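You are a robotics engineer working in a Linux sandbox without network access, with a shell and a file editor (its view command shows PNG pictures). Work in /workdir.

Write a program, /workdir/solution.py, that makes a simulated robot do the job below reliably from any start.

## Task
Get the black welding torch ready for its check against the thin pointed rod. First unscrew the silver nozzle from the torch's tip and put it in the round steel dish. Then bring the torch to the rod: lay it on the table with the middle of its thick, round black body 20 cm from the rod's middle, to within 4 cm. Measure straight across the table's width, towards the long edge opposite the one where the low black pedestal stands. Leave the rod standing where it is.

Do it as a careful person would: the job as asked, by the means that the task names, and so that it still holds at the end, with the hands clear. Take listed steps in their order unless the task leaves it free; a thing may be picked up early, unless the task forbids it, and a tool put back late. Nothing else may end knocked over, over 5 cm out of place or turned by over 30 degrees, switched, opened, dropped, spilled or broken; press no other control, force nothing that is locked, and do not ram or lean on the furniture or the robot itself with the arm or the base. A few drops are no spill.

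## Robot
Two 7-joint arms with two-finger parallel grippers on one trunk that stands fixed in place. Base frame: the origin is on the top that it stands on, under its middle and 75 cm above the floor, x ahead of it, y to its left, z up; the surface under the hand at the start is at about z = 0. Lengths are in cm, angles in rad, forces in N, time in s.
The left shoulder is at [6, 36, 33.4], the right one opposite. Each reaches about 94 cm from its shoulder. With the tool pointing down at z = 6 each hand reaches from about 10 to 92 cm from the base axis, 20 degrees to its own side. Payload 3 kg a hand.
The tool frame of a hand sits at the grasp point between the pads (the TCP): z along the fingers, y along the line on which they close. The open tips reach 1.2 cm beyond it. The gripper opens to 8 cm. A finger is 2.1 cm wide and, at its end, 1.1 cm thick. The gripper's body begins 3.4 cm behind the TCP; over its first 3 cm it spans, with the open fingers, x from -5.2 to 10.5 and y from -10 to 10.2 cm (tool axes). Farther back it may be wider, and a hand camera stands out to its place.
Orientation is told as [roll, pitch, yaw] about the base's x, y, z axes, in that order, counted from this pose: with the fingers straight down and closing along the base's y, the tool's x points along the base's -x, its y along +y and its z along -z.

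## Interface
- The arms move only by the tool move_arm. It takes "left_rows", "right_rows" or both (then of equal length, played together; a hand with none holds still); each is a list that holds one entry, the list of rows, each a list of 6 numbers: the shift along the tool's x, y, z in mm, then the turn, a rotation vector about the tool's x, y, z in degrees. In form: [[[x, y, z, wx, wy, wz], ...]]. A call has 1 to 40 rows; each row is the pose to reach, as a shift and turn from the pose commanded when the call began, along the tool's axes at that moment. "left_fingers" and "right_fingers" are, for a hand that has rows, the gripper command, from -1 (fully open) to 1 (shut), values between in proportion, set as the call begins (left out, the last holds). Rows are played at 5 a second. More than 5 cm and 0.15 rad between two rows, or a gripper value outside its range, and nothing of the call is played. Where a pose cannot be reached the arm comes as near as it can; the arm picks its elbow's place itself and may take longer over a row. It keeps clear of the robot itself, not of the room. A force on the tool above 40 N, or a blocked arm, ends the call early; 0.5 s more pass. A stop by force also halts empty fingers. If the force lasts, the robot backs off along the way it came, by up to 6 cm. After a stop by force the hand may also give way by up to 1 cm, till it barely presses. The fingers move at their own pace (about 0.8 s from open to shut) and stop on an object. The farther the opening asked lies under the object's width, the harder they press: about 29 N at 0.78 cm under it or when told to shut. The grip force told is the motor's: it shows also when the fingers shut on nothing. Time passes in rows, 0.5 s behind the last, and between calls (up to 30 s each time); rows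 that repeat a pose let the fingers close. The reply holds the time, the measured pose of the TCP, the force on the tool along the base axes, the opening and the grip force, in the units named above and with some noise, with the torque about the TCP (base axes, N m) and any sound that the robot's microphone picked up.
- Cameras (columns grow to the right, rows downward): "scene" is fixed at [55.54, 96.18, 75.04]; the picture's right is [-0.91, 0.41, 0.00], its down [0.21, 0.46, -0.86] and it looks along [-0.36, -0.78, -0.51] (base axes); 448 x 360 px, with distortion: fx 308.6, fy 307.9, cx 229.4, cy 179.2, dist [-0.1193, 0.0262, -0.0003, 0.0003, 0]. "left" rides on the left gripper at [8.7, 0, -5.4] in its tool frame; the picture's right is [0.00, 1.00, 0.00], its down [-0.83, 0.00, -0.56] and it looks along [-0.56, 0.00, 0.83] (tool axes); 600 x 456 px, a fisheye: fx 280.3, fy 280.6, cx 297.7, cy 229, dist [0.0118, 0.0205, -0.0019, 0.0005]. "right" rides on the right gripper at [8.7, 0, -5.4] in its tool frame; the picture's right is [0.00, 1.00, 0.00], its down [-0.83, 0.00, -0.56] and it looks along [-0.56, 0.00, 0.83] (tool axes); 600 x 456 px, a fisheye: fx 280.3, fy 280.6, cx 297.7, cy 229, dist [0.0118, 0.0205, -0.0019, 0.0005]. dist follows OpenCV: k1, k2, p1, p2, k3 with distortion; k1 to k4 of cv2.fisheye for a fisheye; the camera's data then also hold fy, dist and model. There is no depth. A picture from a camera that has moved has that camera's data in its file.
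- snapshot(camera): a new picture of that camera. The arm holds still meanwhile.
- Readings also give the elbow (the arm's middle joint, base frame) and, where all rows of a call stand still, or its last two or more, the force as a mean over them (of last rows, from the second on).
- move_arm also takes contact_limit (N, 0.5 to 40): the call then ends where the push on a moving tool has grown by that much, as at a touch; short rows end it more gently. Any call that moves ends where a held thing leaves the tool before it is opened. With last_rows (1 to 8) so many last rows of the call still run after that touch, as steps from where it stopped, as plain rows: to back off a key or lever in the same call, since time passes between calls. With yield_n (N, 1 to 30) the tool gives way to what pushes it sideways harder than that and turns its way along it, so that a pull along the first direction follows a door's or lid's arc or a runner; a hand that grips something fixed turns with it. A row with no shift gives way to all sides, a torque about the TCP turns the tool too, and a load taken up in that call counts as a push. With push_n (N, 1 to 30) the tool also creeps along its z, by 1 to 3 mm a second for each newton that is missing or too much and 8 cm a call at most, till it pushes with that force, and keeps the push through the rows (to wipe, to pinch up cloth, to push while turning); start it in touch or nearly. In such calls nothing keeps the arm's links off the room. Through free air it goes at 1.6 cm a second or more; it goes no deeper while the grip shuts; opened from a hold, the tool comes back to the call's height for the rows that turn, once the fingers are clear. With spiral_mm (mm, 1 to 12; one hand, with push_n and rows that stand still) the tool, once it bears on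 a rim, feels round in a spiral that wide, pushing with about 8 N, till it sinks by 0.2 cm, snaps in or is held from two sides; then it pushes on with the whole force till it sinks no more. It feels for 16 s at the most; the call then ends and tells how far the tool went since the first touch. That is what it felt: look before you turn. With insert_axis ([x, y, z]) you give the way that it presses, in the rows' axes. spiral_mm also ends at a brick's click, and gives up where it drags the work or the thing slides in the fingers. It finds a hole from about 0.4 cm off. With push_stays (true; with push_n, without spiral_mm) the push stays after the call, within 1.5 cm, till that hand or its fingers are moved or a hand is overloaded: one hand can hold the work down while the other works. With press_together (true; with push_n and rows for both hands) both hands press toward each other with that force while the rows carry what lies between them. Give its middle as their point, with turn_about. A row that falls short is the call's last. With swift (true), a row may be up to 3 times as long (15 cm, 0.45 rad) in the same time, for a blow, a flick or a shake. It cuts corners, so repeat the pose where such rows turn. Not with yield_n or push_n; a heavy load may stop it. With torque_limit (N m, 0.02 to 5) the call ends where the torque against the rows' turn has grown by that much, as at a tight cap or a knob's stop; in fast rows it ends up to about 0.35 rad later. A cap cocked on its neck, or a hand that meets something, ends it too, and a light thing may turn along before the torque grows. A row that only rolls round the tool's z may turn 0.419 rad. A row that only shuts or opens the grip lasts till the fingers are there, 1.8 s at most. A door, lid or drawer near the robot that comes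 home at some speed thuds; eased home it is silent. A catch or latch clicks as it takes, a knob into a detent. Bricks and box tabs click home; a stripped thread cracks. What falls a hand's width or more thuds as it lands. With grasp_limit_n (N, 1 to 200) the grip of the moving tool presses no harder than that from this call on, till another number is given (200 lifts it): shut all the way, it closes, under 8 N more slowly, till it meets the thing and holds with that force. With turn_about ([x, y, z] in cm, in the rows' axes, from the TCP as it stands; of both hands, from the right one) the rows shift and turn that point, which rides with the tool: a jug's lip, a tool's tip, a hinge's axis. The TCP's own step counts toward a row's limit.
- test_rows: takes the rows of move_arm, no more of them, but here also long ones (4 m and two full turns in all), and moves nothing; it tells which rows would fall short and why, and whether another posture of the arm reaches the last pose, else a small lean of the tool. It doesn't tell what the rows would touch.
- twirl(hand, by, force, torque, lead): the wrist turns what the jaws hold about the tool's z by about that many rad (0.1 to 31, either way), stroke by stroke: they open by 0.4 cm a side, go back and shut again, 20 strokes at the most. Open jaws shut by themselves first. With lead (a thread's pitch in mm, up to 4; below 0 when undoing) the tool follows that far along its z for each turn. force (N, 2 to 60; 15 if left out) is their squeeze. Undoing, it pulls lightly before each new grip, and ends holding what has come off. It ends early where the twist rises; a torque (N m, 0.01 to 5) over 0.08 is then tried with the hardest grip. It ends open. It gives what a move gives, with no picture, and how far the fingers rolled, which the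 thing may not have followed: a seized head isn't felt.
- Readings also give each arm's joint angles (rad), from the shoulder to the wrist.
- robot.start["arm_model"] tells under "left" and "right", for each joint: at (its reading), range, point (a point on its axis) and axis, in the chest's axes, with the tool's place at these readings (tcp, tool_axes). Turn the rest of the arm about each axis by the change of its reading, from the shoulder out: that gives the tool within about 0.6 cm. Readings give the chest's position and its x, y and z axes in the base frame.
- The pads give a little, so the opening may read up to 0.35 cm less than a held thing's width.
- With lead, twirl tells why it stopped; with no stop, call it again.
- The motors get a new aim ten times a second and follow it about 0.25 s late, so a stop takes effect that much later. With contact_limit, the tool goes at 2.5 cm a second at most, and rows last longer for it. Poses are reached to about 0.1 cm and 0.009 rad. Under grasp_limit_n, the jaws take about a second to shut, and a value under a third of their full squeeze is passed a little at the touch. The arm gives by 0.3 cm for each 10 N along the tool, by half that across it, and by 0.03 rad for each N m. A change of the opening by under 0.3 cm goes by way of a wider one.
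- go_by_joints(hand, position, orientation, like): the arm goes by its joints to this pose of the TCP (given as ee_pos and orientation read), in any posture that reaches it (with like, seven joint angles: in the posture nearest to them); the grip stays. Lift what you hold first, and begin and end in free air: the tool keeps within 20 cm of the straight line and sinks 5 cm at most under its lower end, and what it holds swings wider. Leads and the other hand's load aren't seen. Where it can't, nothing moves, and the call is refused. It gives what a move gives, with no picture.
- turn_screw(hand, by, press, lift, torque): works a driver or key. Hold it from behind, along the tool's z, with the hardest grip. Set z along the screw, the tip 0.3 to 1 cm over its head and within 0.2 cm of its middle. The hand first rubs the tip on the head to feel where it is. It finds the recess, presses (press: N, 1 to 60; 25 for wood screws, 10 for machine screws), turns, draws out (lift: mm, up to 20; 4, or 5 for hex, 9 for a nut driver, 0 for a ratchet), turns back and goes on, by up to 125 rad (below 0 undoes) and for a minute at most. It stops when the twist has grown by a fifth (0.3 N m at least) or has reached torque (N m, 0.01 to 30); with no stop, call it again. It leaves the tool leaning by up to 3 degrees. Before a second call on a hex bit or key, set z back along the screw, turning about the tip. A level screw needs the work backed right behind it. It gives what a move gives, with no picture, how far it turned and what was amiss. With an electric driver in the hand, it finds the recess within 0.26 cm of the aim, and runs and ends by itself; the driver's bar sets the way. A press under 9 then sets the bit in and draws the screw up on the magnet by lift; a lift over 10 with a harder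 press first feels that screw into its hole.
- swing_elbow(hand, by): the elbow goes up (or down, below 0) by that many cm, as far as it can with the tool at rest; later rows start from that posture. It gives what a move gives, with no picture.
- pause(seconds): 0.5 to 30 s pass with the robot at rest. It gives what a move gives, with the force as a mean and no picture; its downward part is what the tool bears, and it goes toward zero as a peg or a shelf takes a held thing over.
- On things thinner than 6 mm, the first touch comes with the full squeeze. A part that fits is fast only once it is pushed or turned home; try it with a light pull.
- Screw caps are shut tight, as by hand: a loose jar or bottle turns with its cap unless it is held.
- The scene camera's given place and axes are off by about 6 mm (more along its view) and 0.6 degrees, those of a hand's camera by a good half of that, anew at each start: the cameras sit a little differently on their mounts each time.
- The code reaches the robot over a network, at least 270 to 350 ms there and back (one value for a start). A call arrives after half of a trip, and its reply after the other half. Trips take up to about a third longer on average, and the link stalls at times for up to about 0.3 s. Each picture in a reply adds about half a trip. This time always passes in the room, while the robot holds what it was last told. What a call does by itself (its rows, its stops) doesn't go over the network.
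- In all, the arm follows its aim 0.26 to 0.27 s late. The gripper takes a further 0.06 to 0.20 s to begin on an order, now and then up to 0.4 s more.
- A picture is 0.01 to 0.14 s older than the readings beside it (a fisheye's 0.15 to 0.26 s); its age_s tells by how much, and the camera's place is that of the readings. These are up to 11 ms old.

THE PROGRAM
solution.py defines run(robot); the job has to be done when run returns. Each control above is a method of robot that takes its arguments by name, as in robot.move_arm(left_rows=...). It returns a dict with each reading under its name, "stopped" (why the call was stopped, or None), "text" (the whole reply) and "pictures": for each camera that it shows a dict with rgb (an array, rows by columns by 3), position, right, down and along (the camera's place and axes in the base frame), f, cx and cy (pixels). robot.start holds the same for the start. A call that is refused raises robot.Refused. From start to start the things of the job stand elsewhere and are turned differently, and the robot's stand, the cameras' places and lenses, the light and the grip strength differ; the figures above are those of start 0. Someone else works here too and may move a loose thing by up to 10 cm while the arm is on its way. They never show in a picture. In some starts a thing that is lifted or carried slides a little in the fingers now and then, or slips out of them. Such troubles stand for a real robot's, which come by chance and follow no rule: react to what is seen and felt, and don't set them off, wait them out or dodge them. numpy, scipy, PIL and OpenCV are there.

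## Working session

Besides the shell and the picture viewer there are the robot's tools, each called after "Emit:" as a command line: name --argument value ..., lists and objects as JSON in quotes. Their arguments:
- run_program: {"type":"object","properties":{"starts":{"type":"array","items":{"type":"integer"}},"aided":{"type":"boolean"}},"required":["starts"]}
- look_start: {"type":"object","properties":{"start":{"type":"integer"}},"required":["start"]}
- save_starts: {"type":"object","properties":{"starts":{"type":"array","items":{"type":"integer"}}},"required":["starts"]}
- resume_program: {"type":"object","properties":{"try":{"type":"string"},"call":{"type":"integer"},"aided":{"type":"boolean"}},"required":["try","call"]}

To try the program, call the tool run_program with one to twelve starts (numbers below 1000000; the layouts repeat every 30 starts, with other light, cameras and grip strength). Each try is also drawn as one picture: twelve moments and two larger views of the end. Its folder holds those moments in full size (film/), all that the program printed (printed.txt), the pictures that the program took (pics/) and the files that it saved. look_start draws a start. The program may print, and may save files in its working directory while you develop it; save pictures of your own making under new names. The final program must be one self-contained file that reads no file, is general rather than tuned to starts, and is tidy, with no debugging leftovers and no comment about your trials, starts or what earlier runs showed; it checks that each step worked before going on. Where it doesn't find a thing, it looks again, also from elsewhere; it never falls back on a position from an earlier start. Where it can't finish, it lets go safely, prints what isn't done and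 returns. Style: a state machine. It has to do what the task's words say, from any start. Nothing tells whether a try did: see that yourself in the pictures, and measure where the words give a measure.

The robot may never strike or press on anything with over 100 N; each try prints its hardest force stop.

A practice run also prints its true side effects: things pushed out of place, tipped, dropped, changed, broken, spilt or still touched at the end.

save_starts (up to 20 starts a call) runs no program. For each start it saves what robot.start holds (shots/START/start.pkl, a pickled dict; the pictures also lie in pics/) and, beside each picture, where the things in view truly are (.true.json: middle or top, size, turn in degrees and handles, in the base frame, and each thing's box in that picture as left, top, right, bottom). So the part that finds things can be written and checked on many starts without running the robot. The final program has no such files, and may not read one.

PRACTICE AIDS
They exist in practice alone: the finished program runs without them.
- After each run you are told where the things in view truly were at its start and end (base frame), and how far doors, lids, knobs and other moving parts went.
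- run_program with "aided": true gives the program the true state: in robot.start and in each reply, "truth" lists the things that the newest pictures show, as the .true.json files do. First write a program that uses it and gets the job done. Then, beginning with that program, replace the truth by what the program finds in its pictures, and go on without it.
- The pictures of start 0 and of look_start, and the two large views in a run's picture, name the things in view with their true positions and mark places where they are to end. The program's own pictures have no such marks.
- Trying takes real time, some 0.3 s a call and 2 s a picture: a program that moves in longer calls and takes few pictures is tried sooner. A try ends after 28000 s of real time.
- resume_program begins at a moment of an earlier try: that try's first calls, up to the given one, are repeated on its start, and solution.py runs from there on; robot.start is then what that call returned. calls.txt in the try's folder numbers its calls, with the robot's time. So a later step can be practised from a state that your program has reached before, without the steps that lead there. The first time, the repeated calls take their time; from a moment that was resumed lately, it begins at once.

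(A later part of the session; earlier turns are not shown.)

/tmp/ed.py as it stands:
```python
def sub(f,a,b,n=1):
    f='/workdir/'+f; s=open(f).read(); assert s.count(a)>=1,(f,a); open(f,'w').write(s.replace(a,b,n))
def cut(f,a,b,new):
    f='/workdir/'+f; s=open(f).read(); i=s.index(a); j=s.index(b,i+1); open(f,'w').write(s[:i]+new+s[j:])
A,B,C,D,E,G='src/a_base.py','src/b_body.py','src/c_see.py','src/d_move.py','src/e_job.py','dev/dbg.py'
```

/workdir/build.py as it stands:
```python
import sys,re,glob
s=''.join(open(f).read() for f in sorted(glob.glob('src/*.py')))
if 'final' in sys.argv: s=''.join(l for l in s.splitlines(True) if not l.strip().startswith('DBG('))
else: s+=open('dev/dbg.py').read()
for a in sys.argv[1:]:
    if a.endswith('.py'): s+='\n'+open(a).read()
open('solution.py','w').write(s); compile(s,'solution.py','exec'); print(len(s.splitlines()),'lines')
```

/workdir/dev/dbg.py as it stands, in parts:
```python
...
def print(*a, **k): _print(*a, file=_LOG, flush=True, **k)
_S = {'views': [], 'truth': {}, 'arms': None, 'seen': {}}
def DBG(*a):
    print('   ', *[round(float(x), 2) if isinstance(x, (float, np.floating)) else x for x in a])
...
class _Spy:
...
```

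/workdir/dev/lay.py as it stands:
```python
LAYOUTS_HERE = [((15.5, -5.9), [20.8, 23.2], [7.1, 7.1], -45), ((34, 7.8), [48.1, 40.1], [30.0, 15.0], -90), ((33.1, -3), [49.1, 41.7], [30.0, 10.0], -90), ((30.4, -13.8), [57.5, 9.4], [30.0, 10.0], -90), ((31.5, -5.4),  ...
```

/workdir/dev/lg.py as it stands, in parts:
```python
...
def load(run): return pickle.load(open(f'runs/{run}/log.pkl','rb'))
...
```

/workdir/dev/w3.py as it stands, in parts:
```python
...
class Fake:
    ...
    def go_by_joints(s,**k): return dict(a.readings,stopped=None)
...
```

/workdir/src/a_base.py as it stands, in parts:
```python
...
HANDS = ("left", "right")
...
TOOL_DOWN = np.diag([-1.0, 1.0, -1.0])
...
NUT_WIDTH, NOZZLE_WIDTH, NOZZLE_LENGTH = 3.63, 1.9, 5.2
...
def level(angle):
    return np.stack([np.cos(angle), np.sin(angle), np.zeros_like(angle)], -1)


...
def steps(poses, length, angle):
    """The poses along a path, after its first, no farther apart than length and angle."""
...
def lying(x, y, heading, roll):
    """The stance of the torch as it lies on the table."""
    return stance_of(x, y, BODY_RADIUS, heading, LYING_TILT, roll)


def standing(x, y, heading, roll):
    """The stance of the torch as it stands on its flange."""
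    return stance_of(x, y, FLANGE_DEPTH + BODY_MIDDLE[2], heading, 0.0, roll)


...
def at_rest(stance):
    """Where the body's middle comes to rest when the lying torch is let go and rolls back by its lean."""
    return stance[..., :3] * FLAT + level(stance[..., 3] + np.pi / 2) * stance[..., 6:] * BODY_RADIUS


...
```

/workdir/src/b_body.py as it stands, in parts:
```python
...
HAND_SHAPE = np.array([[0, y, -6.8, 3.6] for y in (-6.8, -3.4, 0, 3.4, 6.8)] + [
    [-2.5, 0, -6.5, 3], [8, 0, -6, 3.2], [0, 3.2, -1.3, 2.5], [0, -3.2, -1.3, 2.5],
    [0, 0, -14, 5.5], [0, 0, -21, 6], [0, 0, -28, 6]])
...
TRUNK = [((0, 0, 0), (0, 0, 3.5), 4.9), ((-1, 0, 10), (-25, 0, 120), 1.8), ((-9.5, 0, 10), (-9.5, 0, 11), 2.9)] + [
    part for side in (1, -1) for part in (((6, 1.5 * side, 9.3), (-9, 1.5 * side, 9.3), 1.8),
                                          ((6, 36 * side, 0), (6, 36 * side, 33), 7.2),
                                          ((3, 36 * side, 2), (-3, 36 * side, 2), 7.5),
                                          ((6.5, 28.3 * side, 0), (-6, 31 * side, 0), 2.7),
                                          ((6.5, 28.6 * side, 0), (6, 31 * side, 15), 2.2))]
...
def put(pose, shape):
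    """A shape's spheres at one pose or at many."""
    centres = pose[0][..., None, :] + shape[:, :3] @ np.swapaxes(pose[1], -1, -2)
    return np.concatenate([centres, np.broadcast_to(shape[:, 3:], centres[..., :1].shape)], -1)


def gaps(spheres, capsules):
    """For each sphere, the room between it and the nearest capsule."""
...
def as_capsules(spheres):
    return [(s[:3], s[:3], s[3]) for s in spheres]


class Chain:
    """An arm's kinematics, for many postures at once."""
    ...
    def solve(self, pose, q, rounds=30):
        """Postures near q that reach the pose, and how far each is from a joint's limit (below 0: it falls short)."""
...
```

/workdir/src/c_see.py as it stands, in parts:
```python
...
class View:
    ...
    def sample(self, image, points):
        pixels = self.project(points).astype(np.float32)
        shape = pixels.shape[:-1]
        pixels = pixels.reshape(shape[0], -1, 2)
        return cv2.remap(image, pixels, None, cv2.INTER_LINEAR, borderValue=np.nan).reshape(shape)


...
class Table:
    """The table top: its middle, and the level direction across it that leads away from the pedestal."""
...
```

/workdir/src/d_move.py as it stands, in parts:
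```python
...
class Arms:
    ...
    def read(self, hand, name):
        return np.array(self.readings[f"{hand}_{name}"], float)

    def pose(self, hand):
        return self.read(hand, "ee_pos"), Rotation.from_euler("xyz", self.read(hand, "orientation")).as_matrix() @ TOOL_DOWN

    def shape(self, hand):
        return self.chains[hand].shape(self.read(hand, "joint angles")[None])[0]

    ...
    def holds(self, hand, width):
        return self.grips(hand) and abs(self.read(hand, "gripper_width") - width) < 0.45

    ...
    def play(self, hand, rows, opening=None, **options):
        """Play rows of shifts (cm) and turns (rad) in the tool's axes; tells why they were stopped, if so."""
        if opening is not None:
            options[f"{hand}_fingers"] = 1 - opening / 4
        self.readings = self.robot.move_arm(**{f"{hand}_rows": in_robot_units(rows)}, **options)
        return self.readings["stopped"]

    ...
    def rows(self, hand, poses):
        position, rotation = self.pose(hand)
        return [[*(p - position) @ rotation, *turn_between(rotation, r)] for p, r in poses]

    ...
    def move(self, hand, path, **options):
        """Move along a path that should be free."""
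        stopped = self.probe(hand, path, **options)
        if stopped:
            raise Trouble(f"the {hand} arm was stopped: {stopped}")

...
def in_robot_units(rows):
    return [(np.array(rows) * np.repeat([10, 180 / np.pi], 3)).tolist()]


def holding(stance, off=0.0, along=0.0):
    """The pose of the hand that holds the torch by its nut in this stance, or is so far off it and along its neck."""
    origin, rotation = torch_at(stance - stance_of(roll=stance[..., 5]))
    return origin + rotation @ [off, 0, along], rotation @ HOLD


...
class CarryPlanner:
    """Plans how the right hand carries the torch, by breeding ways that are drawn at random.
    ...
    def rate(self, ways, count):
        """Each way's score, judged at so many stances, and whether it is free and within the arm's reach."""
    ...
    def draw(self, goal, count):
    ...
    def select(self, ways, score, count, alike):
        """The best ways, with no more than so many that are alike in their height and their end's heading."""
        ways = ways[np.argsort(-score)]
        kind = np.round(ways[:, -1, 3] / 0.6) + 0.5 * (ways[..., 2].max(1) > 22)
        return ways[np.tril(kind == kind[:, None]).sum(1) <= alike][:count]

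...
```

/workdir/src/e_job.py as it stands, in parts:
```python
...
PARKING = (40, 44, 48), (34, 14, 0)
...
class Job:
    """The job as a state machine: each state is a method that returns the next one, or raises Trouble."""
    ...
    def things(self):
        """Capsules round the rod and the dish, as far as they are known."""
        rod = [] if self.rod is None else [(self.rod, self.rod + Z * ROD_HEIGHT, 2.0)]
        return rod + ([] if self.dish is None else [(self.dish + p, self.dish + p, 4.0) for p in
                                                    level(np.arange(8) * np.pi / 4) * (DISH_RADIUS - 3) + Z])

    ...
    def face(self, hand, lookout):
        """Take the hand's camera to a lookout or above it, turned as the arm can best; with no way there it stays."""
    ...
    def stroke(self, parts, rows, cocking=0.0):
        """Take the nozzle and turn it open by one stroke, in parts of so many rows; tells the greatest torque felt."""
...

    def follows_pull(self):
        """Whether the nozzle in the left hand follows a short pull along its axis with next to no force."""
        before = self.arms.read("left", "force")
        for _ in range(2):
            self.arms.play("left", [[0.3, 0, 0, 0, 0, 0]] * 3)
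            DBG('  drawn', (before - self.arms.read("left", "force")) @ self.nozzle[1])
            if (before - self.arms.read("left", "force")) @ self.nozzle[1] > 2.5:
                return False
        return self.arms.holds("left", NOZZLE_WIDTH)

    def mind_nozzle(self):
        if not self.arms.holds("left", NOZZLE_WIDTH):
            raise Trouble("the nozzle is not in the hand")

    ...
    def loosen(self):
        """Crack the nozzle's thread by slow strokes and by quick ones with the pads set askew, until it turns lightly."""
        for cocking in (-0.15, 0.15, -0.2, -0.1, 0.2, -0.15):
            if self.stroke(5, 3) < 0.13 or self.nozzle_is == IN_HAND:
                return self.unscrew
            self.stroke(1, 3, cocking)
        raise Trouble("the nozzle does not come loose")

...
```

```bash
cd /workdir && cat dev/g1.py dev/pick.py; head -c 600 dev/lay.py; echo; ls dev runs | tr '\n' ' '; cat runs/061*/log.txt | cut -c1-260 | tail -70
```

```text
import json
LAY = LAYOUTS_HERE
def stand_end(self):
    a = self.arms; self.face("left", PARKING); DBG('q', a.read("right", "joint angles"), a.read("left", "joint angles"))
    for s in PICK:
        rod, dish, top, yaw = LAY[s]
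        self.rod, self.dish = np.array([*rod, 0.]), np.array([*dish, 0.]); self.table = Table(np.array([*top, 0.]), -level(np.radians(yaw + 90)))
        goal = self.goal(); n = 0; res = 'NONE'
        P = CarryPlanner(a, self.table, self.things(), self.torch, lambda ends: np.polyval([0.03, 0.3, 0], ((at_rest(ends) - goal) ** 2).sum(1)))
        for way in P.ways(lying(*goal[:2], 0, self.torch[5])):
            n += 1
            if a.can_follow("right", [holding(x) for x in sample(way, 38)]): res = 'ok'; break
            if n >= 6: break
        _print(s, res, n, goal[:2], (at_rest(way[-1]) - goal)[:2], way[-1][[3, 6]], int(way[:, 2].max()))
Job.meet_nozzle = stand_end
PICK = range(1, 30)
LAYOUTS_HERE = [((15.5, -5.9), [20.8, 23.2], [7.1, 7.1], -45), ((34, 7.8), [48.1, 40.1], [30.0, 15.0], -90), ((33.1, -3), [49.1, 41.7], [30.0, 10.0], -90), ((30.4, -13.8), [57.5, 9.4], [30.0, 10.0], -90), ((31.5, -5.4), [28.6, 25.9], [30.0, 10.0], -90), ((30, 2), [57.5, 8.6], [30.0, 15.0], -90), ((31, 4), [43.0, 18.5], [30.0, 10.0], -90), ((38, 3), [55.3, 32.3], [30.0, 10.0], -90), ((31, -12), [42.9, 43.0], [30.0, 15.0], -90), ((28.8, 14.4), [60.2, 2.4], [30.0, 10.0], -90), ((40, -2), [40.3, 37.4], [30.0, 5.0], -90), ((38, -1), [50.8, 13.8], [30.0, 5.0], -90), ((25.8, -13.5), [56.0, 31.8], [25
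dev: dbg.py e1.py e10.py e11.py e12.py e13.py e14.py e15.py e16.py e17.py e18.py e19.py e2.py e20.py e21.py e22.py e23.py e24.py e25.py e26.py e27.py e28.py e29.py e3.py e30.py e31.py e32.py e4.py e5.py e6.py e7.py e8.py e9.py f1.py f2.py f3.py g1.py k1.py k2.py k3.py kin.py lay.py lg.py lib0.py m1.py m2.py mklay.py p1.py p2.py p3.py p4.py pick.py t1.py t10.py t11.py t12.py t2.py t3.py t4.py t5.py t6.py t7.py t8.py t9.py tru.py up.py v1.py w1.py w2.py w3.py x1.py x2.py xb.sh  runs: 004_start1 005_start1 006_start1 007_start1 008_start1 009_start1 010_start1 011_start1 012_start1 013_start1 014_start1 015_start2 015_start5 015_start8 016_start1 017_start1 018_start1 019_start1 020_start1 021_start1 022_start1 023_start1 024_start1 025_start1 026_start2 027_start1 028_start121 028_start31 028_start61 028_start91 029_start1 029_start2 029_start61 030_start1 031_start1 031_start2 032_start2 033_start2 034_start1 035_start1 036_start2 037_start2 038_start2 039_start2 040_start2 041_start2 042_start2 043_start2 044_start30 044_start33 045_start60 045_start64 045_start69 045_start72 045_start73 045_start76 045_start79 045_start82 045_start85 045_start87 045_start88 045_start89 046_start2 047_start1 048_start0 048_start2 048_start3 049_start3 050_start3 051_start0 051_start3 051_start4 052_start0 052_start5 052_start6 052_start7 052_start8 052_start9 053_start0 054_start0 054_start10 054_start11 054_start12 054_start6 054_start7 054_start8 054_start9 055_start200 055_start201 055_start202 055_start203 055_start204 055_start205 056_start203 057_start203 058_start203 059_start203 060_start202 061_start202     test every row is in reach
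    carry [[14.9, -14.8, 10.5, 4.4, 0.1], [18.2, 1.7, 10.5, 4.3, 0.0], [10.8, 17.7, 10.5, 5.4, 1.8]] [11.77  4.99  4.9   5.34  1.76  1.42 -0.01] score -6.68 209
    test right hand would fall short: row 21, 22, 23, 24, 25, 26, 27, 28, 29, 30, 31, 32, 33, 34, 35 (row 21: joint 5 at its end (1 is at the shoulder); short by 0.4 cm and 2.775 rad; another posture of the ar
    test right hand would fall short: row 22, 23, 24, 25, 26, 27, 28, 29, 30 (row 22: joint 3, 5 at its end (1 is at the shoulder); short by 0.6 cm and 2.775 rad; another posture of the arm reaches the last po
    test right hand would fall short: row 32, 33, 34, 35 (row 32: the arm would meet the robot's body; short by 0.5 cm and 1.99 rad; another posture of the arm reaches the last pose)
    test right hand would fall short: row 26, 27, 28, 29, 30, 31, 32, 33, 34, 35, 36, 37, 38 (row 26: joint 3, 5 at its end (1 is at the shoulder); short by 0.3 cm and 0.838 rad; another posture of the arm rea
    test right hand would fall short: row 26, 27, 28, 29, 30, 31, 32, 33, 34, 35, 36, 37, 38 (row 26: joint 2, 7 at its end (1 is at the shoulder); short by 0.6 cm and 1.85 rad; another posture of the arm reac
    carry [[51.8, -8.7, 10.5, 0.5, 1.2], [29.3, -20.6, 10.5, 0.2, 1.8], [19.8, 4.5, 8.4, -1.4, 1.8]] [13.06  4.21  4.9  -1.41  1.76  1.42 -0.27] score -7.04 255
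    test right hand would fall short: row 32, 33, 34, 35, 36, 37, 38 (row 32: the arm would meet the robot's body; short by 0.5 cm and 1.868 rad; another posture of the arm reaches the last pose)
    carry [[22.0, -13.5, 10.5, 4.3, 0.3], [19.5, 13.8, 10.5, 4.5, 0.7], [18.5, 12.3, 8.6, 5.0, 1.8]] [18.17  3.09  4.9   5.14  1.76  1.42  0.  ] score -3.97 272
    test right hand would fall short: row 29, 30, 31, 32, 33, 34, 35, 36, 37, 38 (row 29: joint 2, 7 at its end (1 is at the shoulder); short by 0.4 cm and 1.78 rad; another posture of the arm reaches the last
    test right hand would fall short: row 29, 30, 31, 32, 33, 34, 35, 36, 37, 38 (row 29: joint 2, 7 at its end (1 is at the shoulder); short by 0.3 cm and 1.763 rad; another posture of the arm reaches the las
    test right hand would fall short: row 29, 30, 31, 32, 33, 34, 35, 36, 37, 38 (row 29: joint 2, 7 at its end (1 is at the shoulder); short by 0.3 cm and 1.763 rad; another posture of the arm reaches the las
    test right hand would fall short: row 29, 30, 31, 32, 33, 34, 35, 36, 37, 38 (row 29: joint 2, 7 at its end (1 is at the shoulder); short by 0.3 cm and 1.763 rad; another posture of the arm reaches the las
    test every row is in reach
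    carry [[52.9, -3.1, 10.5, 2.2, 1.5], [29.6, 8.3, 10.5, 1.4, 1.5], [12.0, -10.1, 8.4, 0.9, 1.8]] [ 10.98 -11.87   4.9    0.82   1.76   1.42  -0.01] score -4.22 272
    test every row is in reach
    carry [[46.8, -10.6, 14.7, 2.1, 0.6], [29.4, -2.0, 15.6, 0.5, 1.0], [5.2, 15.3, 15.7, -0.5, 1.8]] [ 7.87 14.58  4.9  -0.52  1.76  1.42  0.  ] score -5.42 249
    test every row is in reach
    carry [[56.5, 5.8, 10.5, 2.1, 0.5], [29.4, 20.5, 10.5, 1.8, 0.4], [20.6, -0.4, 8.7, 1.4, 1.8]] [20.12 -1.97  4.9   1.37  1.76  1.42  0.  ] score -3.43 280
    test every row is in reach
    carry [[55.3, -20.2, 10.5, 1.5, 0.5], [36.7, -16.2, 19.2, 0.9, 1.2], [17.8, -9.8, 19.3, 1.3, 1.8]] [18.13 -0.78  4.9   1.41  1.76  1.42  0.  ] score -4.23 286
    test every row is in reach
    carry [[39.9, 14.6, 16.3, 1.4, 0.5], [12.3, -6.9, 17.3, 0.9, 1.2], [6.7, -10.4, 16.1, 0.5, 1.8]] [  5.49 -11.89   4.9    0.29   1.76   1.42  -0.27] score -7.26 241
    test every row is in reach
    carry [[44.2, -5.1, 10.5, 1.7, 0.5], [19.2, 10.6, 10.5, 0.9, 0.7], [11.6, 21.0, 8.4, 0.5, 1.8]] [11.62 21.91  4.9   0.48  1.76  1.42 -0.  ] score -5.67 214
    test right hand would fall short: row 29, 30, 31, 32, 33, 34, 35, 36, 37, 38 (row 29: the arm would meet the robot's body; short by 0.4 cm and 0.035 rad; no clear posture reaches the last pose from here; i
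    test every row is in reach
    carry [[50.6, -19.8, 10.5, 1.7, 0.0], [42.3, -11.5, 21.7, 1.8, 1.4], [22.8, -6.5, 21.8, 1.6, 1.8]] [14.55 -1.97  4.9   1.42  1.76  1.42  0.  ] score -4.82 288
    test every row is in reach
    carry [[51.3, -16.6, 10.5, 2.0, 0.2], [26.4, 0.7, 10.5, 1.7, 1.4], [27.2, 8.4, 9.1, 1.5, 1.8]] [27.03 12.16  4.9   1.47  1.76  1.42  0.  ] score -2.76 290
    test every row is in reach
    carry [[57.6, -7.7, 10.5, 1.8, 0.5], [42.9, 12.1, 10.5, 1.1, 0.7], [20.7, -5.1, 8.4, 1.1, 1.8]] [20.02 -8.05  4.9   1.17  1.76  1.42  0.  ] score -3.43 277
    test every row is in reach
    carry [[52.2, -19.6, 14.1, 2.1, 0.8], [42.8, -29.0, 19.8, 1.4, 1.5], [17.1, -11.8, 20.6, 1.4, 1.8]] [12.88 -5.13  4.9   1.15  1.76  1.42  0.  ] score -5.62 281
    test every row is in reach
    carry [[47.7, 1.8, 19.2, 2.4, 0.3], [45.0, -13.9, 20.0, 1.2, 1.1], [24.6, -7.9, 20.0, 1.6, 1.8]] [11.72 -3.62  4.9   1.41  1.76  1.42  0.  ] score -8.93 193
    test every row is in reach
    carry [[44.5, -14.1, 13.0, 2.3, 0.8], [23.5, 1.0, 13.1, 1.8, 1.2], [20.9, 3.2, 12.7, 1.3, 1.8]] [21.73  6.28  4.9   1.48  1.76  1.42  0.  ] score -3.41 282
    test every row is in reach
    carry [[48.3, -27.4, 13.2, 1.5, 1.2], [28.0, -5.7, 13.9, 1.8, 1.1], [21.5, 3.3, 8.4, 1.5, 1.8]] [19.47  2.87  4.9   1.41  1.76  1.42  0.  ] score -3.91 260
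    test every row is in reach
    carry [[40.5, -14.2, 12.8, 2.5, 0.6], [25.1, -0.5, 12.4, 2.3, 1.0], [19.0, 0.4, 10.0, 1.5, 1.8]] [19.07  3.74  4.9   1.37  1.76  1.42  0.  ] score -3.55 282
    test every row is in reach
    carry [[48.9, -4.1, 18.1, 2.3, 0.3], [24.2, -0.2, 20.2, 1.4, 1.3], [3.7, 14.5, 19.4, 0.2, 1.8]] [ 2.27 12.16  4.9   0.28  1.76  1.42 -0.21] score -7.15 218
    test right hand would fall short: row 31, 32, 33, 34, 35, 36, 37, 38 (row 31: the arm would meet the robot's body; short by 0.7 cm and 0.0 rad; no clear posture reaches the last pose from here; it does wit
    test right hand would fall short: row 32, 33, 34, 35, 36, 37, 38 (row 32: the arm would meet the robot's body; short by 1.9 cm and 0.0 rad; no clear posture reaches the last pose from here; it does with th
    test right hand would fall short: row 31, 32, 33, 34, 35, 36, 37, 38 (row 31: the arm would meet the robot's body; short by 0.4 cm and 0.0 rad; no clear posture reaches the last pose from here; it does wit
    test right hand would fall short: row 31, 32, 33, 34, 35, 36, 37, 38 (row 31: the arm would meet the robot's body; short by 0.7 cm and 0.0 rad; no clear posture reaches the last pose from here; it does wit
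    test right hand would fall short: row 31, 32, 33, 34, 35, 36, 37, 38 (row 31: the arm would meet the robot's body; short by 0.6 cm and 0.0 rad; no clear posture reaches the last pose from here; it does wit
    carry [[32.9, -12.4, 10.5, 3.1, 0.1], [23.8, -2.1, 10.5, 2.7, 0.0], [3.4, 14.2, 8.4, 2.5, 1.8]] [ 2.96 11.17  4.9   2.39  1.76  1.42  0.  ] score -7.1 176
    test right hand would fall short: row 27, 28, 29, 30, 31, 32, 33, 34, 35, 36, 37, 38 (row 27: the arm would meet the robot's body; short by 0.9 cm and 0.052 rad; no clear posture reaches the last pose from
    carry [[50.2, -16.6, 10.5, 2.0, 0.4], [33.0, -3.8, 10.5, 2.7, 0.9], [22.9, 9.9, 9.2, 1.4, 1.8]] [21.88  9.1   4.9   1.33  1.76  1.42  0.  ] score -3.11 294
    test every row is in reach
    carry [[51.7, -16.0, 10.5, 1.9, 0.2], [30.1, 3.4, 10.5, 2.3, 0.9], [25.5, 6.5, 8.6, 1.6, 1.8]] [24.21 11.14  4.9   1.64  1.76  1.42  0.  ] score -3.2 275
    test every row is in reach
    carry [[40.8, -16.9, 10.5, 2.4, 0.5], [29.6, -2.0, 10.5, 2.1, 1.3], [30.0, 5.0, 8.4, 1.7, 1.8]] [27.6   5.    4.9   1.45  1.76  1.42  0.  ] score -2.82 299
    test every row is in reach
    carry [[37.0, -21.3, 13.0, 1.6, 1.3], [39.1, -20.7, 11.7, 0.2, 1.4], [15.2, 6.5, 8.4, -1.3, 1.8]] [10.49  6.93  4.9  -1.09  1.76  1.42 -0.23] score -8.1 192
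    test every row is in reach
    carry [[54.4, -14.2, 12.6, 1.9, 0.2], [46.2, -20.2, 21.9, 1.3, 1.0], [14.4, -7.4, 22.2, 0.6, 1.8]] [14.56 -7.81  4.9   0.65  1.76  1.42 -0.03] score -5.73 265
    test every row is in reach
    carry [[49.0, -17.3, 15.2, 1.1, 1.3], [26.8, -5.6, 17.3, -0.4, 1.4], [8.8, 12.6, 16.6, -0.7, 1.8]] [ 9.8  11.34  4.9  -0.77  1.76  1.42  0.  ] score -5.54 256
    test every row is in reach
    carry [[46.0, -10.7, 10.5, 2.1, 0.6], [28.4, -2.8, 10.5, 2.6, 0.5], [5.2, 13.9, 8.7, 2.8, 1.8]] [ 5.06 11.79  4.9   2.48  1.76  1.42 -0.01] score -6.02 185
    test right hand would fall short: row 25, 26, 27, 28, 29, 30, 31, 32, 33, 34, 35, 36, 37, 38 (row 25: the arm would meet the robot's body; short by 0.8 cm and 0.035 rad; no clear posture reaches the last p
    test right hand would fall short: row 25, 26, 27, 28, 29, 30, 31, 32, 33, 34, 35, 36, 37, 38 (row 25: the arm would meet the robot's body; short by 0.9 cm and 0.035 rad; no clear posture reaches the last p
    test every row is in reach
Not done: the nozzle is not seen in the dish.
Not done: the torch does not lie at its place by the rod.
```

```bash
cd /workdir && cat > /tmp/e1.py <<'EOF'
exec(open('/tmp/ed.py').read())
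cut(E,'    def follows_pull(self):','    def mind_nozzle','''    def follows_pull(self):
        """Whether the nozzle in the left hand follows a pull along its axis with next to no force."""
        for _ in range(5):
            self.arms.play("left", [[0.3, 0, 0, 0, 0, 0]] * 3)
            DBG('  drawn', self.arms.read("left", "force") @ self.nozzle[1])
            if self.arms.read("left", "force") @ self.nozzle[1] < -2.5:
                return False
        return self.arms.holds("left", NOZZLE_WIDTH)

''')
sub(E,'self.stroke(5, 3) < 0.13','self.stroke(5, 3) < 0.09')
EOF
python3 /tmp/e1.py
cat > dev/g2.py <<'EOF'
LAY = LAYOUTS_HERE
def run(robot):
    import pickle
    job = Job(_Spy(robot)); a = job.arms; _S['arms'] = a
    job.face("left", PARKING)
    job.torch = standing(48, -19, 1.5, 1.42)
    p, r = holding(job.torch)
    a.readings = robot.go_by_joints(hand="right", position=(p + Z * 3).tolist(), orientation=Rotation.from_matrix(r @ TOOL_DOWN).as_euler("xyz").tolist(), like=[-1.45, 1.37, 1.22, 2.57, -0.69, 0.48, -1.29])
    a.move("right", [(p, r)], opening=3.6)
    out = []
    for s in (22, 6, 29, 13, 0, 7, 12, 16):
        rod, dish, top, yaw = LAY[s]
        job.rod, job.dish = np.array([*rod, 0.]), np.array([*dish, 0.]); job.table = Table(np.array([*top, 0.]), -level(np.radians(yaw + 90)))
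        goal = job.goal()
        P = CarryPlanner(a, job.table, job.things(), job.torch, lambda ends: np.polyval([0.03, 0.3, 0], ((at_rest(ends) - goal) ** 2).sum(1)))
        ways = P.draw(lying(*goal[:2], 0, job.torch[5]), 1500)
        score = P.rate(ways, 24)[0]
        ways = P.select(ways, score, 60, 6)
        for way in ways:
            st = sample(way, 38)
            poses = steps([a.pose("right"), *[holding(x) for x in st]], 100, 1.0)
            try: t = robot.test_rows(right_rows=in_robot_units(a.rows("right", poses)))["text"]
            except robot.Refused as e: t = 'REFUSED ' + str(e)
            out.append((s, way, poses, t))
    pickle.dump(dict(out=out, start={k: v for k, v in robot.start.items() if k != 'pictures'}, readings={k: v for k, v in a.readings.items() if k != 'pictures'}), open('g2.pkl', 'wb'))
EOF
python3 build.py dev/lay.py dev/g2.py
```

```text
1378 lines
```

Emit:
run_program --starts '[202]'

```text
start 202: the program crashed; ended at 8 s after 3 calls; force stops 1, the hardest at 43 N; side effects: torch is still touched; picture: runs/062_start202/film.png
truly, at the start (base frame, cm): welding torch middle [46.9, -21.4, 3.9], turned -19.0 degrees; gas nozzle middle [42.4, -5.9, 1.1], turned -19.0 degrees; steel parts dish middle [43.8, 23.9, 2.1], turned 155.0 degrees; contact tip middle [42.7, 21.5, 1.7], turned -100.0 degrees; contact tip middle [43.4, 23.1, 1.7], turned -105.0 degrees; contact tip middle [44.1, 24.6, 1.7], turned -110.0 degrees; contact tip middle [44.9, 26.2, 1.7], turned -115.0 degrees
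truly, at the end (base frame, cm): welding torch middle [48.1, -21.2, 3.5], turned -18.0 degrees; gas nozzle middle [42.7, -5.8, 1.4], turned -18.0 degrees; steel parts dish middle [43.8, 23.9, 2.1], turned 155.0 degrees; welding table top top [25.0, 15.0, 0.0], turned -90.0 degrees; contact tip middle [44.9, 26.2, 1.7], turned -115.0 degrees; contact tip middle [44.1, 24.6, 1.7], turned -110.0 degrees; thin pointed rod middle [22.6, 10.4, 6.9], turned -78.0 degrees; contact tip middle [43.4, 23.1, 1.7], turned -105.0 degrees; contact tip middle [42.7, 21.5, 1.7], turned -100.0 degrees
Traceback (most recent call last):
  File "solution.py", line 1362, in run
    a.move("right", [(p, r)], opening=3.6)
    ~~~~~~^^^^^^^^^^^^^^^^^^^^^^^^^^^^^^^^
  File "solution.py", line 648, in move
    raise Trouble(f"the {hand} arm was stopped: {stopped}")
<run_path>.Trouble: the right arm was stopped: stopped in row 2 (right hand): the force on the tool passed its limit at 43 N (the readings are from after the stop); the commanded pose is now the measured one
```

Emit:
run_program --starts '[1]' --aided true

```text
start 1: the program crashed; ended at 9 s after 3 calls; force stops 2, the hardest at 40 N; side effects: torch is still touched; picture: runs/063_start1/film.png
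truly, at the start (base frame, cm): welding torch middle [51.9, -21.4, 3.9], turned -19.0 degrees; gas nozzle middle [47.4, -5.9, 1.1], turned -19.0 degrees; steel parts dish middle [48.1, 40.1, 2.1], turned -72.0 degrees; welding table top top [30.0, 15.0, 0.0], turned -90.0 degrees; contact tip middle [50.6, 40.9, 1.7], turned 33.0 degrees; contact tip middle [49.0, 40.4, 1.7], turned 28.0 degrees; contact tip middle [47.3, 39.8, 1.7], turned 23.0 degrees; contact tip middle [45.7, 39.3, 1.7], turned 18.0 degrees
truly, at the end (base frame, cm): welding torch middle [51.9, -21.4, 3.9], turned -19.0 degrees; gas nozzle middle [47.4, -5.9, 1.1], turned -19.0 degrees; steel parts dish middle [48.1, 40.1, 2.1], turned -72.0 degrees; welding table top top [30.0, 15.0, 0.0], turned -90.0 degrees; thin pointed rod middle [34.0, 7.8, 6.9], turned -78.0 degrees; contact tip middle [45.7, 39.3, 1.7], turned 18.0 degrees; contact tip middle [47.3, 39.8, 1.7], turned 23.0 degrees; contact tip middle [49.0, 40.4, 1.7], turned 28.0 degrees; contact tip middle [50.6, 40.9, 1.7], turned 33.0 degrees
Traceback (most recent call last):
  File "solution.py", line 1362, in run
    a.move("right", [(p, r)], opening=3.6)
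    ~~~~~~^^^^^^^^^^^^^^^^^^^^^^^^^^^^^^^^
  File "solution.py", line 648, in move
    raise Trouble(f"the {hand} arm was stopped: {stopped}")
<run_path>.Trouble: the right arm was stopped: stopped in row 14 (right hand): the force on the tool passed its limit at 40 N (the readings are from after the stop); the commanded pose is now the measured one
```

```bash
cd /workdir && cat dev/mklay.py; python3 - <<'EOF'
import json,glob
exec(open('dev/lay.py').read())
for s in range(30):
    t={}
    for f in glob.glob(f'shots/{s}/**/*.true.json',recursive=True):
        d=json.load(open(f))
        for x in (d if isinstance(d,list) else d.get('things',d)):
            if isinstance(x,dict) and x.get('name')=='welding torch': t=x
    print(s,t.get('centre'),t.get('yaw'),LAYOUTS_HERE[s])
EOF
```

```text
exec(open('dev/p2.py').read().split("if __name__")[0])
L=[]
for s in range(30):
    j=setup(s); L.append((RODS[s],j.dish[:2].tolist(),j.table.middle[:2].tolist(),round(float(np.degrees(bearing(-j.table.across)))-90)))
open('dev/lay.py','w').write('LAYOUTS_HERE = '+repr(L)+'\n')
0 [48.3, -3.2, 3.9] 26.0 ((15.5, -5.9), [20.8, 23.2], [7.1, 7.1], -45)
1 [51.9, -21.4, 3.9] -19.0 ((34, 7.8), [48.1, 40.1], [30.0, 15.0], -90)
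2 [51.9, -26.4, 3.9] -19.0 ((33.1, -3), [49.1, 41.7], [30.0, 10.0], -90)
3 [51.9, -26.4, 3.9] -19.0 ((30.4, -13.8), [57.5, 9.4], [30.0, 10.0], -90)
4 [51.9, -26.4, 3.9] -19.0 ((31.5, -5.4), [28.6, 25.9], [30.0, 10.0], -90)
5 [51.9, -21.4, 3.9] -19.0 ((30, 2), [57.5, 8.6], [30.0, 15.0], -90)
6 [51.9, -26.4, 3.9] -19.0 ((31, 4), [43.0, 18.5], [30.0, 10.0], -90)
7 [51.9, -26.4, 3.9] -19.0 ((38, 3), [55.3, 32.3], [30.0, 10.0], -90)
8 [51.9, -21.4, 3.9] -19.0 ((31, -12), [42.9, 43.0], [30.0, 15.0], -90)
9 [51.9, -26.4, 3.9] -19.0 ((28.8, 14.4), [60.2, 2.4], [30.0, 10.0], -90)
10 [51.9, -31.4, 3.9] -19.0 ((40, -2), [40.3, 37.4], [30.0, 5.0], -90)
11 [51.9, -31.4, 3.9] -19.0 ((38, -1), [50.8, 13.8], [30.0, 5.0], -90)
12 [46.9, -26.4, 3.9] -19.0 ((25.8, -13.5), [56.0, 31.8], [25.0, 10.0], -90)
13 [51.9, -21.4, 3.9] -19.0 ((32.4, 22), [54.0, 33.3], [30.0, 15.0], -90)
14 [51.9, -26.4, 3.9] -19.0 ((34, -2), [52.1, 45.6], [30.0, 10.0], -90)
15 [51.9, -21.4, 3.9] -19.0 ((47, 12), [55.4, 22.9], [30.0, 15.0], -90)
16 [51.9, -31.4, 3.9] -19.0 ((40.2, -8.2), [28.5, 28.7], [30.0, 5.0], -90)
17 [51.9, -26.4, 3.9] -19.0 ((32, -5), [45.4, 12.5], [30.0, 10.0], -90)
18 [51.9, -26.4, 3.9] -19.0 ((30, -3), [38.3, 34.1], [30.0, 10.0], -90)
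19 [51.9, -26.4, 3.9] -19.0 ((41.8, 6), [56.7, 11.9], [30.0, 10.0], -90)
20 [51.9, -26.4, 3.9] -19.0 ((39, 3), [44.3, 37.2], [30.0, 10.0], -90)
21 [51.9, -26.4, 3.9] -19.0 ((39, 4), [59.5, 38.5], [30.0, 10.0], -90)
22 [46.9, -21.4, 3.9] -19.0 ((22.6, 10.4), [43.8, 23.9], [25.0, 15.0], -90)
23 [51.9, -21.4, 3.9] -19.0 ((42, 9), [52.6, 44.2], [30.0, 15.0], -90)
24 [51.9, -21.4, 3.9] -19.0 ((44, 11), [41.7, 41.3], [30.0, 15.0], -90)
25 [51.9, -26.4, 3.9] -19.0 ((47.7, 5), [56.0, 44.9], [30.0, 10.0], -90)
26 [51.9, -26.4, 3.9] -19.0 ((29, 6), [49.2, 33.1], [30.0, 10.0], -90)
27 [51.9, -31.4, 3.9] -19.0 ((35.4, -7.8), [42.5, 14.2], [30.0, 5.0], -90)
28 [51.9, -21.4, 3.9] -19.0 ((29.8, 11.4), [59.0, 38.2], [30.0, 15.0], -90)
29 [46.9, -21.4, 3.9] -19.0 ((24.9, 12.1), [40.5, 42.1], [25.0, 15.0], -90)
```

```bash
cd /workdir && cat > dev/g2.py <<'EOF'
LAY = LAYOUTS_HERE
def stand_end(job):
    import pickle
    a = job.arms; robot = a.robot._r
    job.face("left", PARKING)
    out = []
    for s in (22, 6, 29, 13, 0, 7, 12, 16):
        rod, dish, top, yaw = LAY[s]
        job.rod, job.dish = np.array([*rod, 0.]), np.array([*dish, 0.]); job.table = Table(np.array([*top, 0.]), -level(np.radians(yaw + 90)))
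        goal = job.goal()
        P = CarryPlanner(a, job.table, job.things(), job.torch, lambda ends: np.polyval([0.03, 0.3, 0], ((at_rest(ends) - goal) ** 2).sum(1)))
        ways = P.draw(lying(*goal[:2], 0, job.torch[5]), 1500)
        score = P.rate(ways, 24)[0]
        ways = P.select(ways, score, 50, 6)
        for way in ways:
            st = sample(way, 38)
            poses = steps([a.pose("right"), *[holding(x) for x in st]], 100, 1.0)
            try: t = robot.test_rows(right_rows=in_robot_units(a.rows("right", poses)))["text"]
            except robot.Refused as e: t = 'REFUSED ' + str(e)
            out.append((s, way, poses, t))
    pickle.dump(dict(out=out, start={k: v for k, v in robot.start.items() if k != 'pictures'}, readings={k: v for k, v in a.readings.items() if k != 'pictures'}), open('g2.pkl', 'wb'))
Job.meet_nozzle = stand_end
EOF
python3 build.py dev/lay.py dev/g2.py
```

```text
1375 lines
```

Emit:
run_program --starts '[202]' --aided true

```text
start 202: the program ran to its end; ended at 222 s after 423 calls; force stops 0; side effects: torch is still touched; picture: runs/064_start202/film.png
truly, at the start (base frame, cm): welding torch middle [46.9, -21.4, 3.9], turned -19.0 degrees; gas nozzle middle [42.4, -5.9, 1.1], turned -19.0 degrees; steel parts dish middle [43.8, 23.9, 2.1], turned 155.0 degrees; contact tip middle [42.7, 21.5, 1.7], turned -100.0 degrees; contact tip middle [43.4, 23.1, 1.7], turned -105.0 degrees; contact tip middle [44.1, 24.6, 1.7], turned -110.0 degrees; contact tip middle [44.9, 26.2, 1.7], turned -115.0 degrees
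truly, at the end (base frame, cm): welding torch middle [51.4, -18.9, 14.9], turned -5.0 degrees; gas nozzle middle [53.2, -19.5, 31.2], turned -5.0 degrees; steel parts dish middle [43.8, 23.9, 2.1], turned 155.0 degrees; welding table top top [25.0, 15.0, 0.0], turned -90.0 degrees; contact tip middle [44.9, 26.2, 1.7], turned -115.0 degrees; thin pointed rod middle [22.6, 10.4, 6.9], turned -78.0 degrees; contact tip middle [44.1, 24.6, 1.7], turned -110.0 degrees; contact tip middle [43.4, 23.1, 1.7], turned -105.0 degrees; contact tip middle [42.7, 21.5, 1.7], turned -100.0 degrees
Not done: the nozzle is not seen in the dish.
Not done: the torch does not lie at its place by the rod.
```

```bash
cd /workdir && ls runs/064_start202 && cat > dev/p5.py <<'EOF'
import pickle,re,collections,glob
exec(''.join(open(f).read() for f in sorted(glob.glob('src/*.py'))))
def DBG(*a): pass
np.set_printoptions(precision=2,suppress=True,linewidth=200)
D=pickle.load(open('runs/064_start202/g2.pkl','rb'))
out=D['out']; R=D['readings']; S=D['start']
chains={h:Chain(S['arm_model'][h],S['chest position']) for h in HANDS}
q0=np.array(R['right_joint angles']); ql=np.array(R['left_joint angles'])
def parse(t):
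    m=re.search(r'\(row (\d+): ([^;]*);',t)
    return (int(m.group(1)),m.group(2)) if m else (None,t[:30])
if __name__=='__main__':
    print(q0,ql); print(np.array(S['arm_model']['right']['range']).T)
    print(collections.Counter(parse(t)[1] for *_,t in out).most_common())
    print([t for *_,t in out if 'body' in t][0])
EOF
python3 dev/p5.py
```

```text
calls.txt
film
film.png
g2.pkl
log.pkl
log.txt
pics
printed.txt
solution.py
[-1.46  1.39  1.22  2.57 -0.72  0.5  -1.27] [-0.02 -0.04 -0.21  1.97  0.26  2.04 -0.43]
[[-2.86 -1.73 -2.86  0.1  -2.86 -0.58 -3.65]
 [ 2.86  1.73  2.86  3.04  2.86  3.12  2.08]]
[('every row is in reach', 193), ("the arm would meet the robot's body", 135), ('the arm would meet the other arm', 40), ('joint 2, 7 at its end (1 is at the shoulder)', 7), ('joint 3, 4 at its end (1 is at the shoulder)', 5), ('joint 4 at its end (1 is at the shoulder)', 5), ('joint 5, 6 at its end (1 is at the shoulder)', 4), ('joint 4, 7 at its end (1 is at the shoulder)', 3), ('joint 5 at its end (1 is at the shoulder)', 2), ('joint 2, 4 at its end (1 is at the shoulder)', 2), ('joint 5, 7 at its end (1 is at the shoulder)', 1), ("the arm can't take that pose from this posture", 1), ('joint 3, 6 at its end (1 is at the shoulder)', 1), ('joint 3, 5, 6 at its end (1 is at the shoulder)', 1)]
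right hand would fall short: row 30, 31, 32, 33, 34, 35, 36, 37, 38 (row 30: the arm would meet the robot's body; short by 0.6 cm and 0.0 rad; no clear posture reaches the last pose from here; it does with the tool turned by [0.035, 0.227, -0.122] rad about the base axes)
```

```bash
cd /workdir && cat > dev/p6.py <<'EOF'
exec(open('dev/p5.py').read().split("if __name__")[0])
ch=chains['right']
rec=[]
for s,way,poses,t in out:
    k,why=parse(t)
    q=q0[None]
    for i,p in enumerate(poses[:k]):
        q,sl=ch.solve((p[0][None],p[1][None]),q,3)
        rec.append((why if i+1==k else 'ok',p,q[0],sl[0],s))
pickle.dump(rec,open('/tmp/rec.pkl','wb'))
caps=TRUNK+as_capsules(chains['left'].shape(ql[None])[0])
Q=np.array([r[2] for r in rec]); why=np.array([r[0] for r in rec])
sh=ch.shape(Q)
sh[:,12:]=put((np.array([r[1][0] for r in rec]),np.array([r[1][1] for r in rec])),HAND_SHAPE)
G=np.stack([gaps(sh,[c]) for c in caps],-1)
G[:,:6,8:13]=99
for w in ("the arm would meet the robot's body","the arm would meet the other arm"):
    print(w)
    c=collections.defaultdict(list)
    for g in G[why==w]:
        i,j=np.unravel_index(g.argmin(),g.shape); c[i,j].append(g.min())
    for (i,j),v in sorted(c.items()):
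        print('  sphere',i-12,'cap',j,len(v),np.quantile(v,[0,.5,.9,1]),'ok',np.sort(G[why=='ok'][:,i,j])[[0,2,10]])
EOF
python3 dev/p6.py
```

```text
the arm would meet the robot's body
  sphere -7 cap 1 1 [2.56 2.56 2.56 2.56] ok [1.69 1.95 2.49]
  sphere -5 cap 1 4 [-0.22  1.48  2.29  2.35] ok [-2.72 -1.53  0.09]
  sphere -3 cap 1 1 [1.47 1.47 1.47 1.47] ok [-1.47 -0.64  1.89]
  sphere -3 cap 9 11 [ 7.78  9.07 11.11 12.12] ok [7.76 7.77 7.8 ]
  sphere -2 cap 1 5 [-1.18  0.28  2.52  3.13] ok [-0.62 -0.09  3.13]
  sphere 0 cap 1 2 [-0.23  3.98  7.35  8.19] ok [0.44 1.81 2.22]
  sphere 0 cap 8 5 [-2.56  4.73 12.14 16.58] ok [-2.53 -2.37 -1.87]
  sphere 0 cap 9 20 [ 0.4   3.74  5.68 15.26] ok [1.88 2.59 3.42]
  sphere 4 cap 1 14 [0.45 1.65 6.47 6.8 ] ok [1.68 1.93 2.48]
  sphere 4 cap 3 5 [-3.32  0.74  2.69  3.32] ok [-2.08 -0.17  0.48]
  sphere 4 cap 4 19 [0.88 3.   4.09 4.86] ok [0.61 2.18 3.2 ]
  sphere 4 cap 7 1 [3.41 3.41 3.41 3.41] ok [3.93 4.1  4.57]
  sphere 4 cap 8 9 [-0.56  3.15  4.66  5.65] ok [-1.89 -0.56 -0.12]
  sphere 6 cap 9 1 [4.14 4.14 4.14 4.14] ok [3.73 4.62 5.54]
  sphere 7 cap 3 10 [-0.74 -0.31  0.73  2.38] ok [-0.06  0.37  1.17]
  sphere 7 cap 8 1 [-1. -1. -1. -1.] ok [-0.38 -0.1   1.37]
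  sphere 7 cap 10 2 [4.52 4.82 5.06 5.12] ok [5.34 5.8  6.62]
  sphere 8 cap 3 1 [-1.66 -1.66 -1.66 -1.66] ok [-2.08 -1.67 -0.69]
  sphere 8 cap 8 5 [3.44 7.64 9.54 9.95] ok [0.34 0.62 1.19]
  sphere 8 cap 12 1 [4.25 4.25 4.25 4.25] ok [4.22 4.48 5.02]
  sphere 11 cap 1 12 [-2.67 -1.62  1.12  6.95] ok [-1.88 -1.47 -0.64]
  sphere 11 cap 4 1 [1.72 1.72 1.72 1.72] ok [0.51 0.55 0.65]
  sphere 11 cap 9 1 [0.19 0.19 0.19 0.19] ok [1.84 2.64 5.92]
  sphere 11 cap 14 1 [6.53 6.53 6.53 6.53] ok [3.27 3.51 4.44]
  sphere 11 cap 17 2 [5.34 6.14 6.79 6.95] ok [6.9  7.51 8.99]
the arm would meet the other arm
  sphere -6 cap 1 1 [6.89 6.89 6.89 6.89] ok [-0.85 -0.45  0.2 ]
  sphere -5 cap 1 4 [6.48 7.95 8.57 8.71] ok [-2.72 -1.53  0.09]
  sphere 0 cap 16 1 [2.12 2.12 2.12 2.12] ok [ 2.53 11.14 18.63]
  sphere 4 cap 3 2 [2.3  3.2  3.92 4.1 ] ok [-2.08 -0.17  0.48]
  sphere 4 cap 4 14 [-0.33  5.32  7.26  8.7 ] ok [0.61 2.18 3.2 ]
  sphere 4 cap 14 4 [5.94 6.77 7.32 7.44] ok [7.08 8.42 9.56]
  sphere 10 cap 4 2 [-0.58  1.68  3.48  3.94] ok [2.77 3.23 3.69]
  sphere 11 cap 4 1 [2.6 2.6 2.6 2.6] ok [0.51 0.55 0.65]
  sphere 11 cap 14 8 [1.74 4.   5.98 6.33] ok [3.27 3.51 4.44]
  sphere 11 cap 19 2 [2.57 4.71 6.42 6.84] ok [6.3  7.43 8.86]
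  sphere 11 cap 20 1 [5.07 5.07 5.07 5.07] ok [5.64 6.09 7.71]
```

```bash
cd /workdir && cat > dev/p7.py <<'EOF'
exec(open('dev/p5.py').read().split("if __name__")[0])
rec=pickle.load(open('/tmp/rec.pkl','rb'))
ch=chains['right']
Q=np.array([r[2] for r in rec]); why=np.array([r[0] for r in rec])
P=np.array([r[1][0] for r in rec]); RR=np.array([r[1][1] for r in rec])
ok=why=='ok'; body=why=="the arm would meet the robot's body"; other=why=="the arm would meet the other arm"
# distance of hand points on the y bar from the column axes, by height
def colgap(pts,c): return np.linalg.norm((pts-c)[...,:2],axis=-1)
if __name__=='__main__':
  for name,c in (('left',(6,36,0)),('right',(6,-36,0))):
    for lab,loc in (('bar',[[0,y,-6.8] for y in (-6.8,-3.4,0,3.4,6.8)]),):
        pts=P[:,None]+np.array(loc)@RR.transpose(0,2,1)
        d=colgap(pts,np.array(c)); i=d.argmin(1); dm=d.min(1); z=pts[np.arange(len(d)),i,2]
        for lo,hi in ((0,12),(12,16),(16,20),(20,25),(25,30),(30,40),(40,60)):
            m=(z>=lo)&(z<hi)&(dm<21)
            print(name,lab,lo,hi,'ok',np.sort(dm[m&ok])[:6].round(1),'body',np.sort(dm[m&body]).round(1),'other',np.sort(dm[m&other]).round(1))
EOF
python3 dev/p7.py
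```

```text
left bar 0 12 ok [14.8 14.8 14.8 15.1 15.3 15.8] body [13.7 14.4 14.5 15.3 15.7 20.6] other []
left bar 12 16 ok [14.8 15.  15.2 15.5 15.7 15.9] body [13.6 14.2 14.2 14.5 14.5 14.5 14.7 15.1 20.2] other [15.7]
left bar 16 20 ok [13.6 13.8 14.  14.  14.1 14.2] body [12.7 12.7 13.1 13.2 13.4 13.6 13.8 13.9 14.  14.1 14.4 14.8 19.7 19.7 20.4 20.9] other [11.5 15.3 20.  20.6]
left bar 20 25 ok [11.4 12.3 12.7 13.  13.1 13.1] body [11.7] other [10.5 11.1 12.4 12.9 14.7 15.6 16.1 16.8 18.  18.9 19.5]
left bar 25 30 ok [14.9 15.  15.7 16.1 16.5 16.6] body [20.3] other [16.4]
left bar 30 40 ok [16.2 18.  18.1 18.3 18.4 18.4] body [19.6] other [14.2 16.1 16.2 17.1 17.1 17.2 17.4 17.9 18.4 19.6]
left bar 40 60 ok [12.9 16.6 18.2 18.7 20.1 20.4] body [] other [12.2 16.7 19.1 19.8]
right bar 0 12 ok [14.3 15.8 15.8 16.1 16.1 16.1] body [14.1 15.5 16.  16. ] other []
right bar 12 16 ok [14.5 14.5 14.8 15.1 15.6 16.1] body [13.6 14.7 15.  15.2 15.3 15.4 15.8 15.9 17.6 19.3 19.5 19.6 20.1 20.3] other []
right bar 16 20 ok [13.5 13.7 14.4 14.7 14.8 14.9] body [13.1 13.3 13.5 13.7 14.1 14.4 14.7 16.5 20.6] other []
right bar 20 25 ok [14.  14.1 14.2 14.4 14.5 14.5] body [12.7 18.8] other []
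right bar 25 30 ok [13.6 14.8 14.8 16.  16.2 16.2] body [11.2 16.1] other []
right bar 30 40 ok [12.3 12.5 12.7 13.  13.3 13.9] body [] other []
right bar 40 60 ok [11.  11.7 11.7 11.8 11.9 12. ] body [13.9] other []
```

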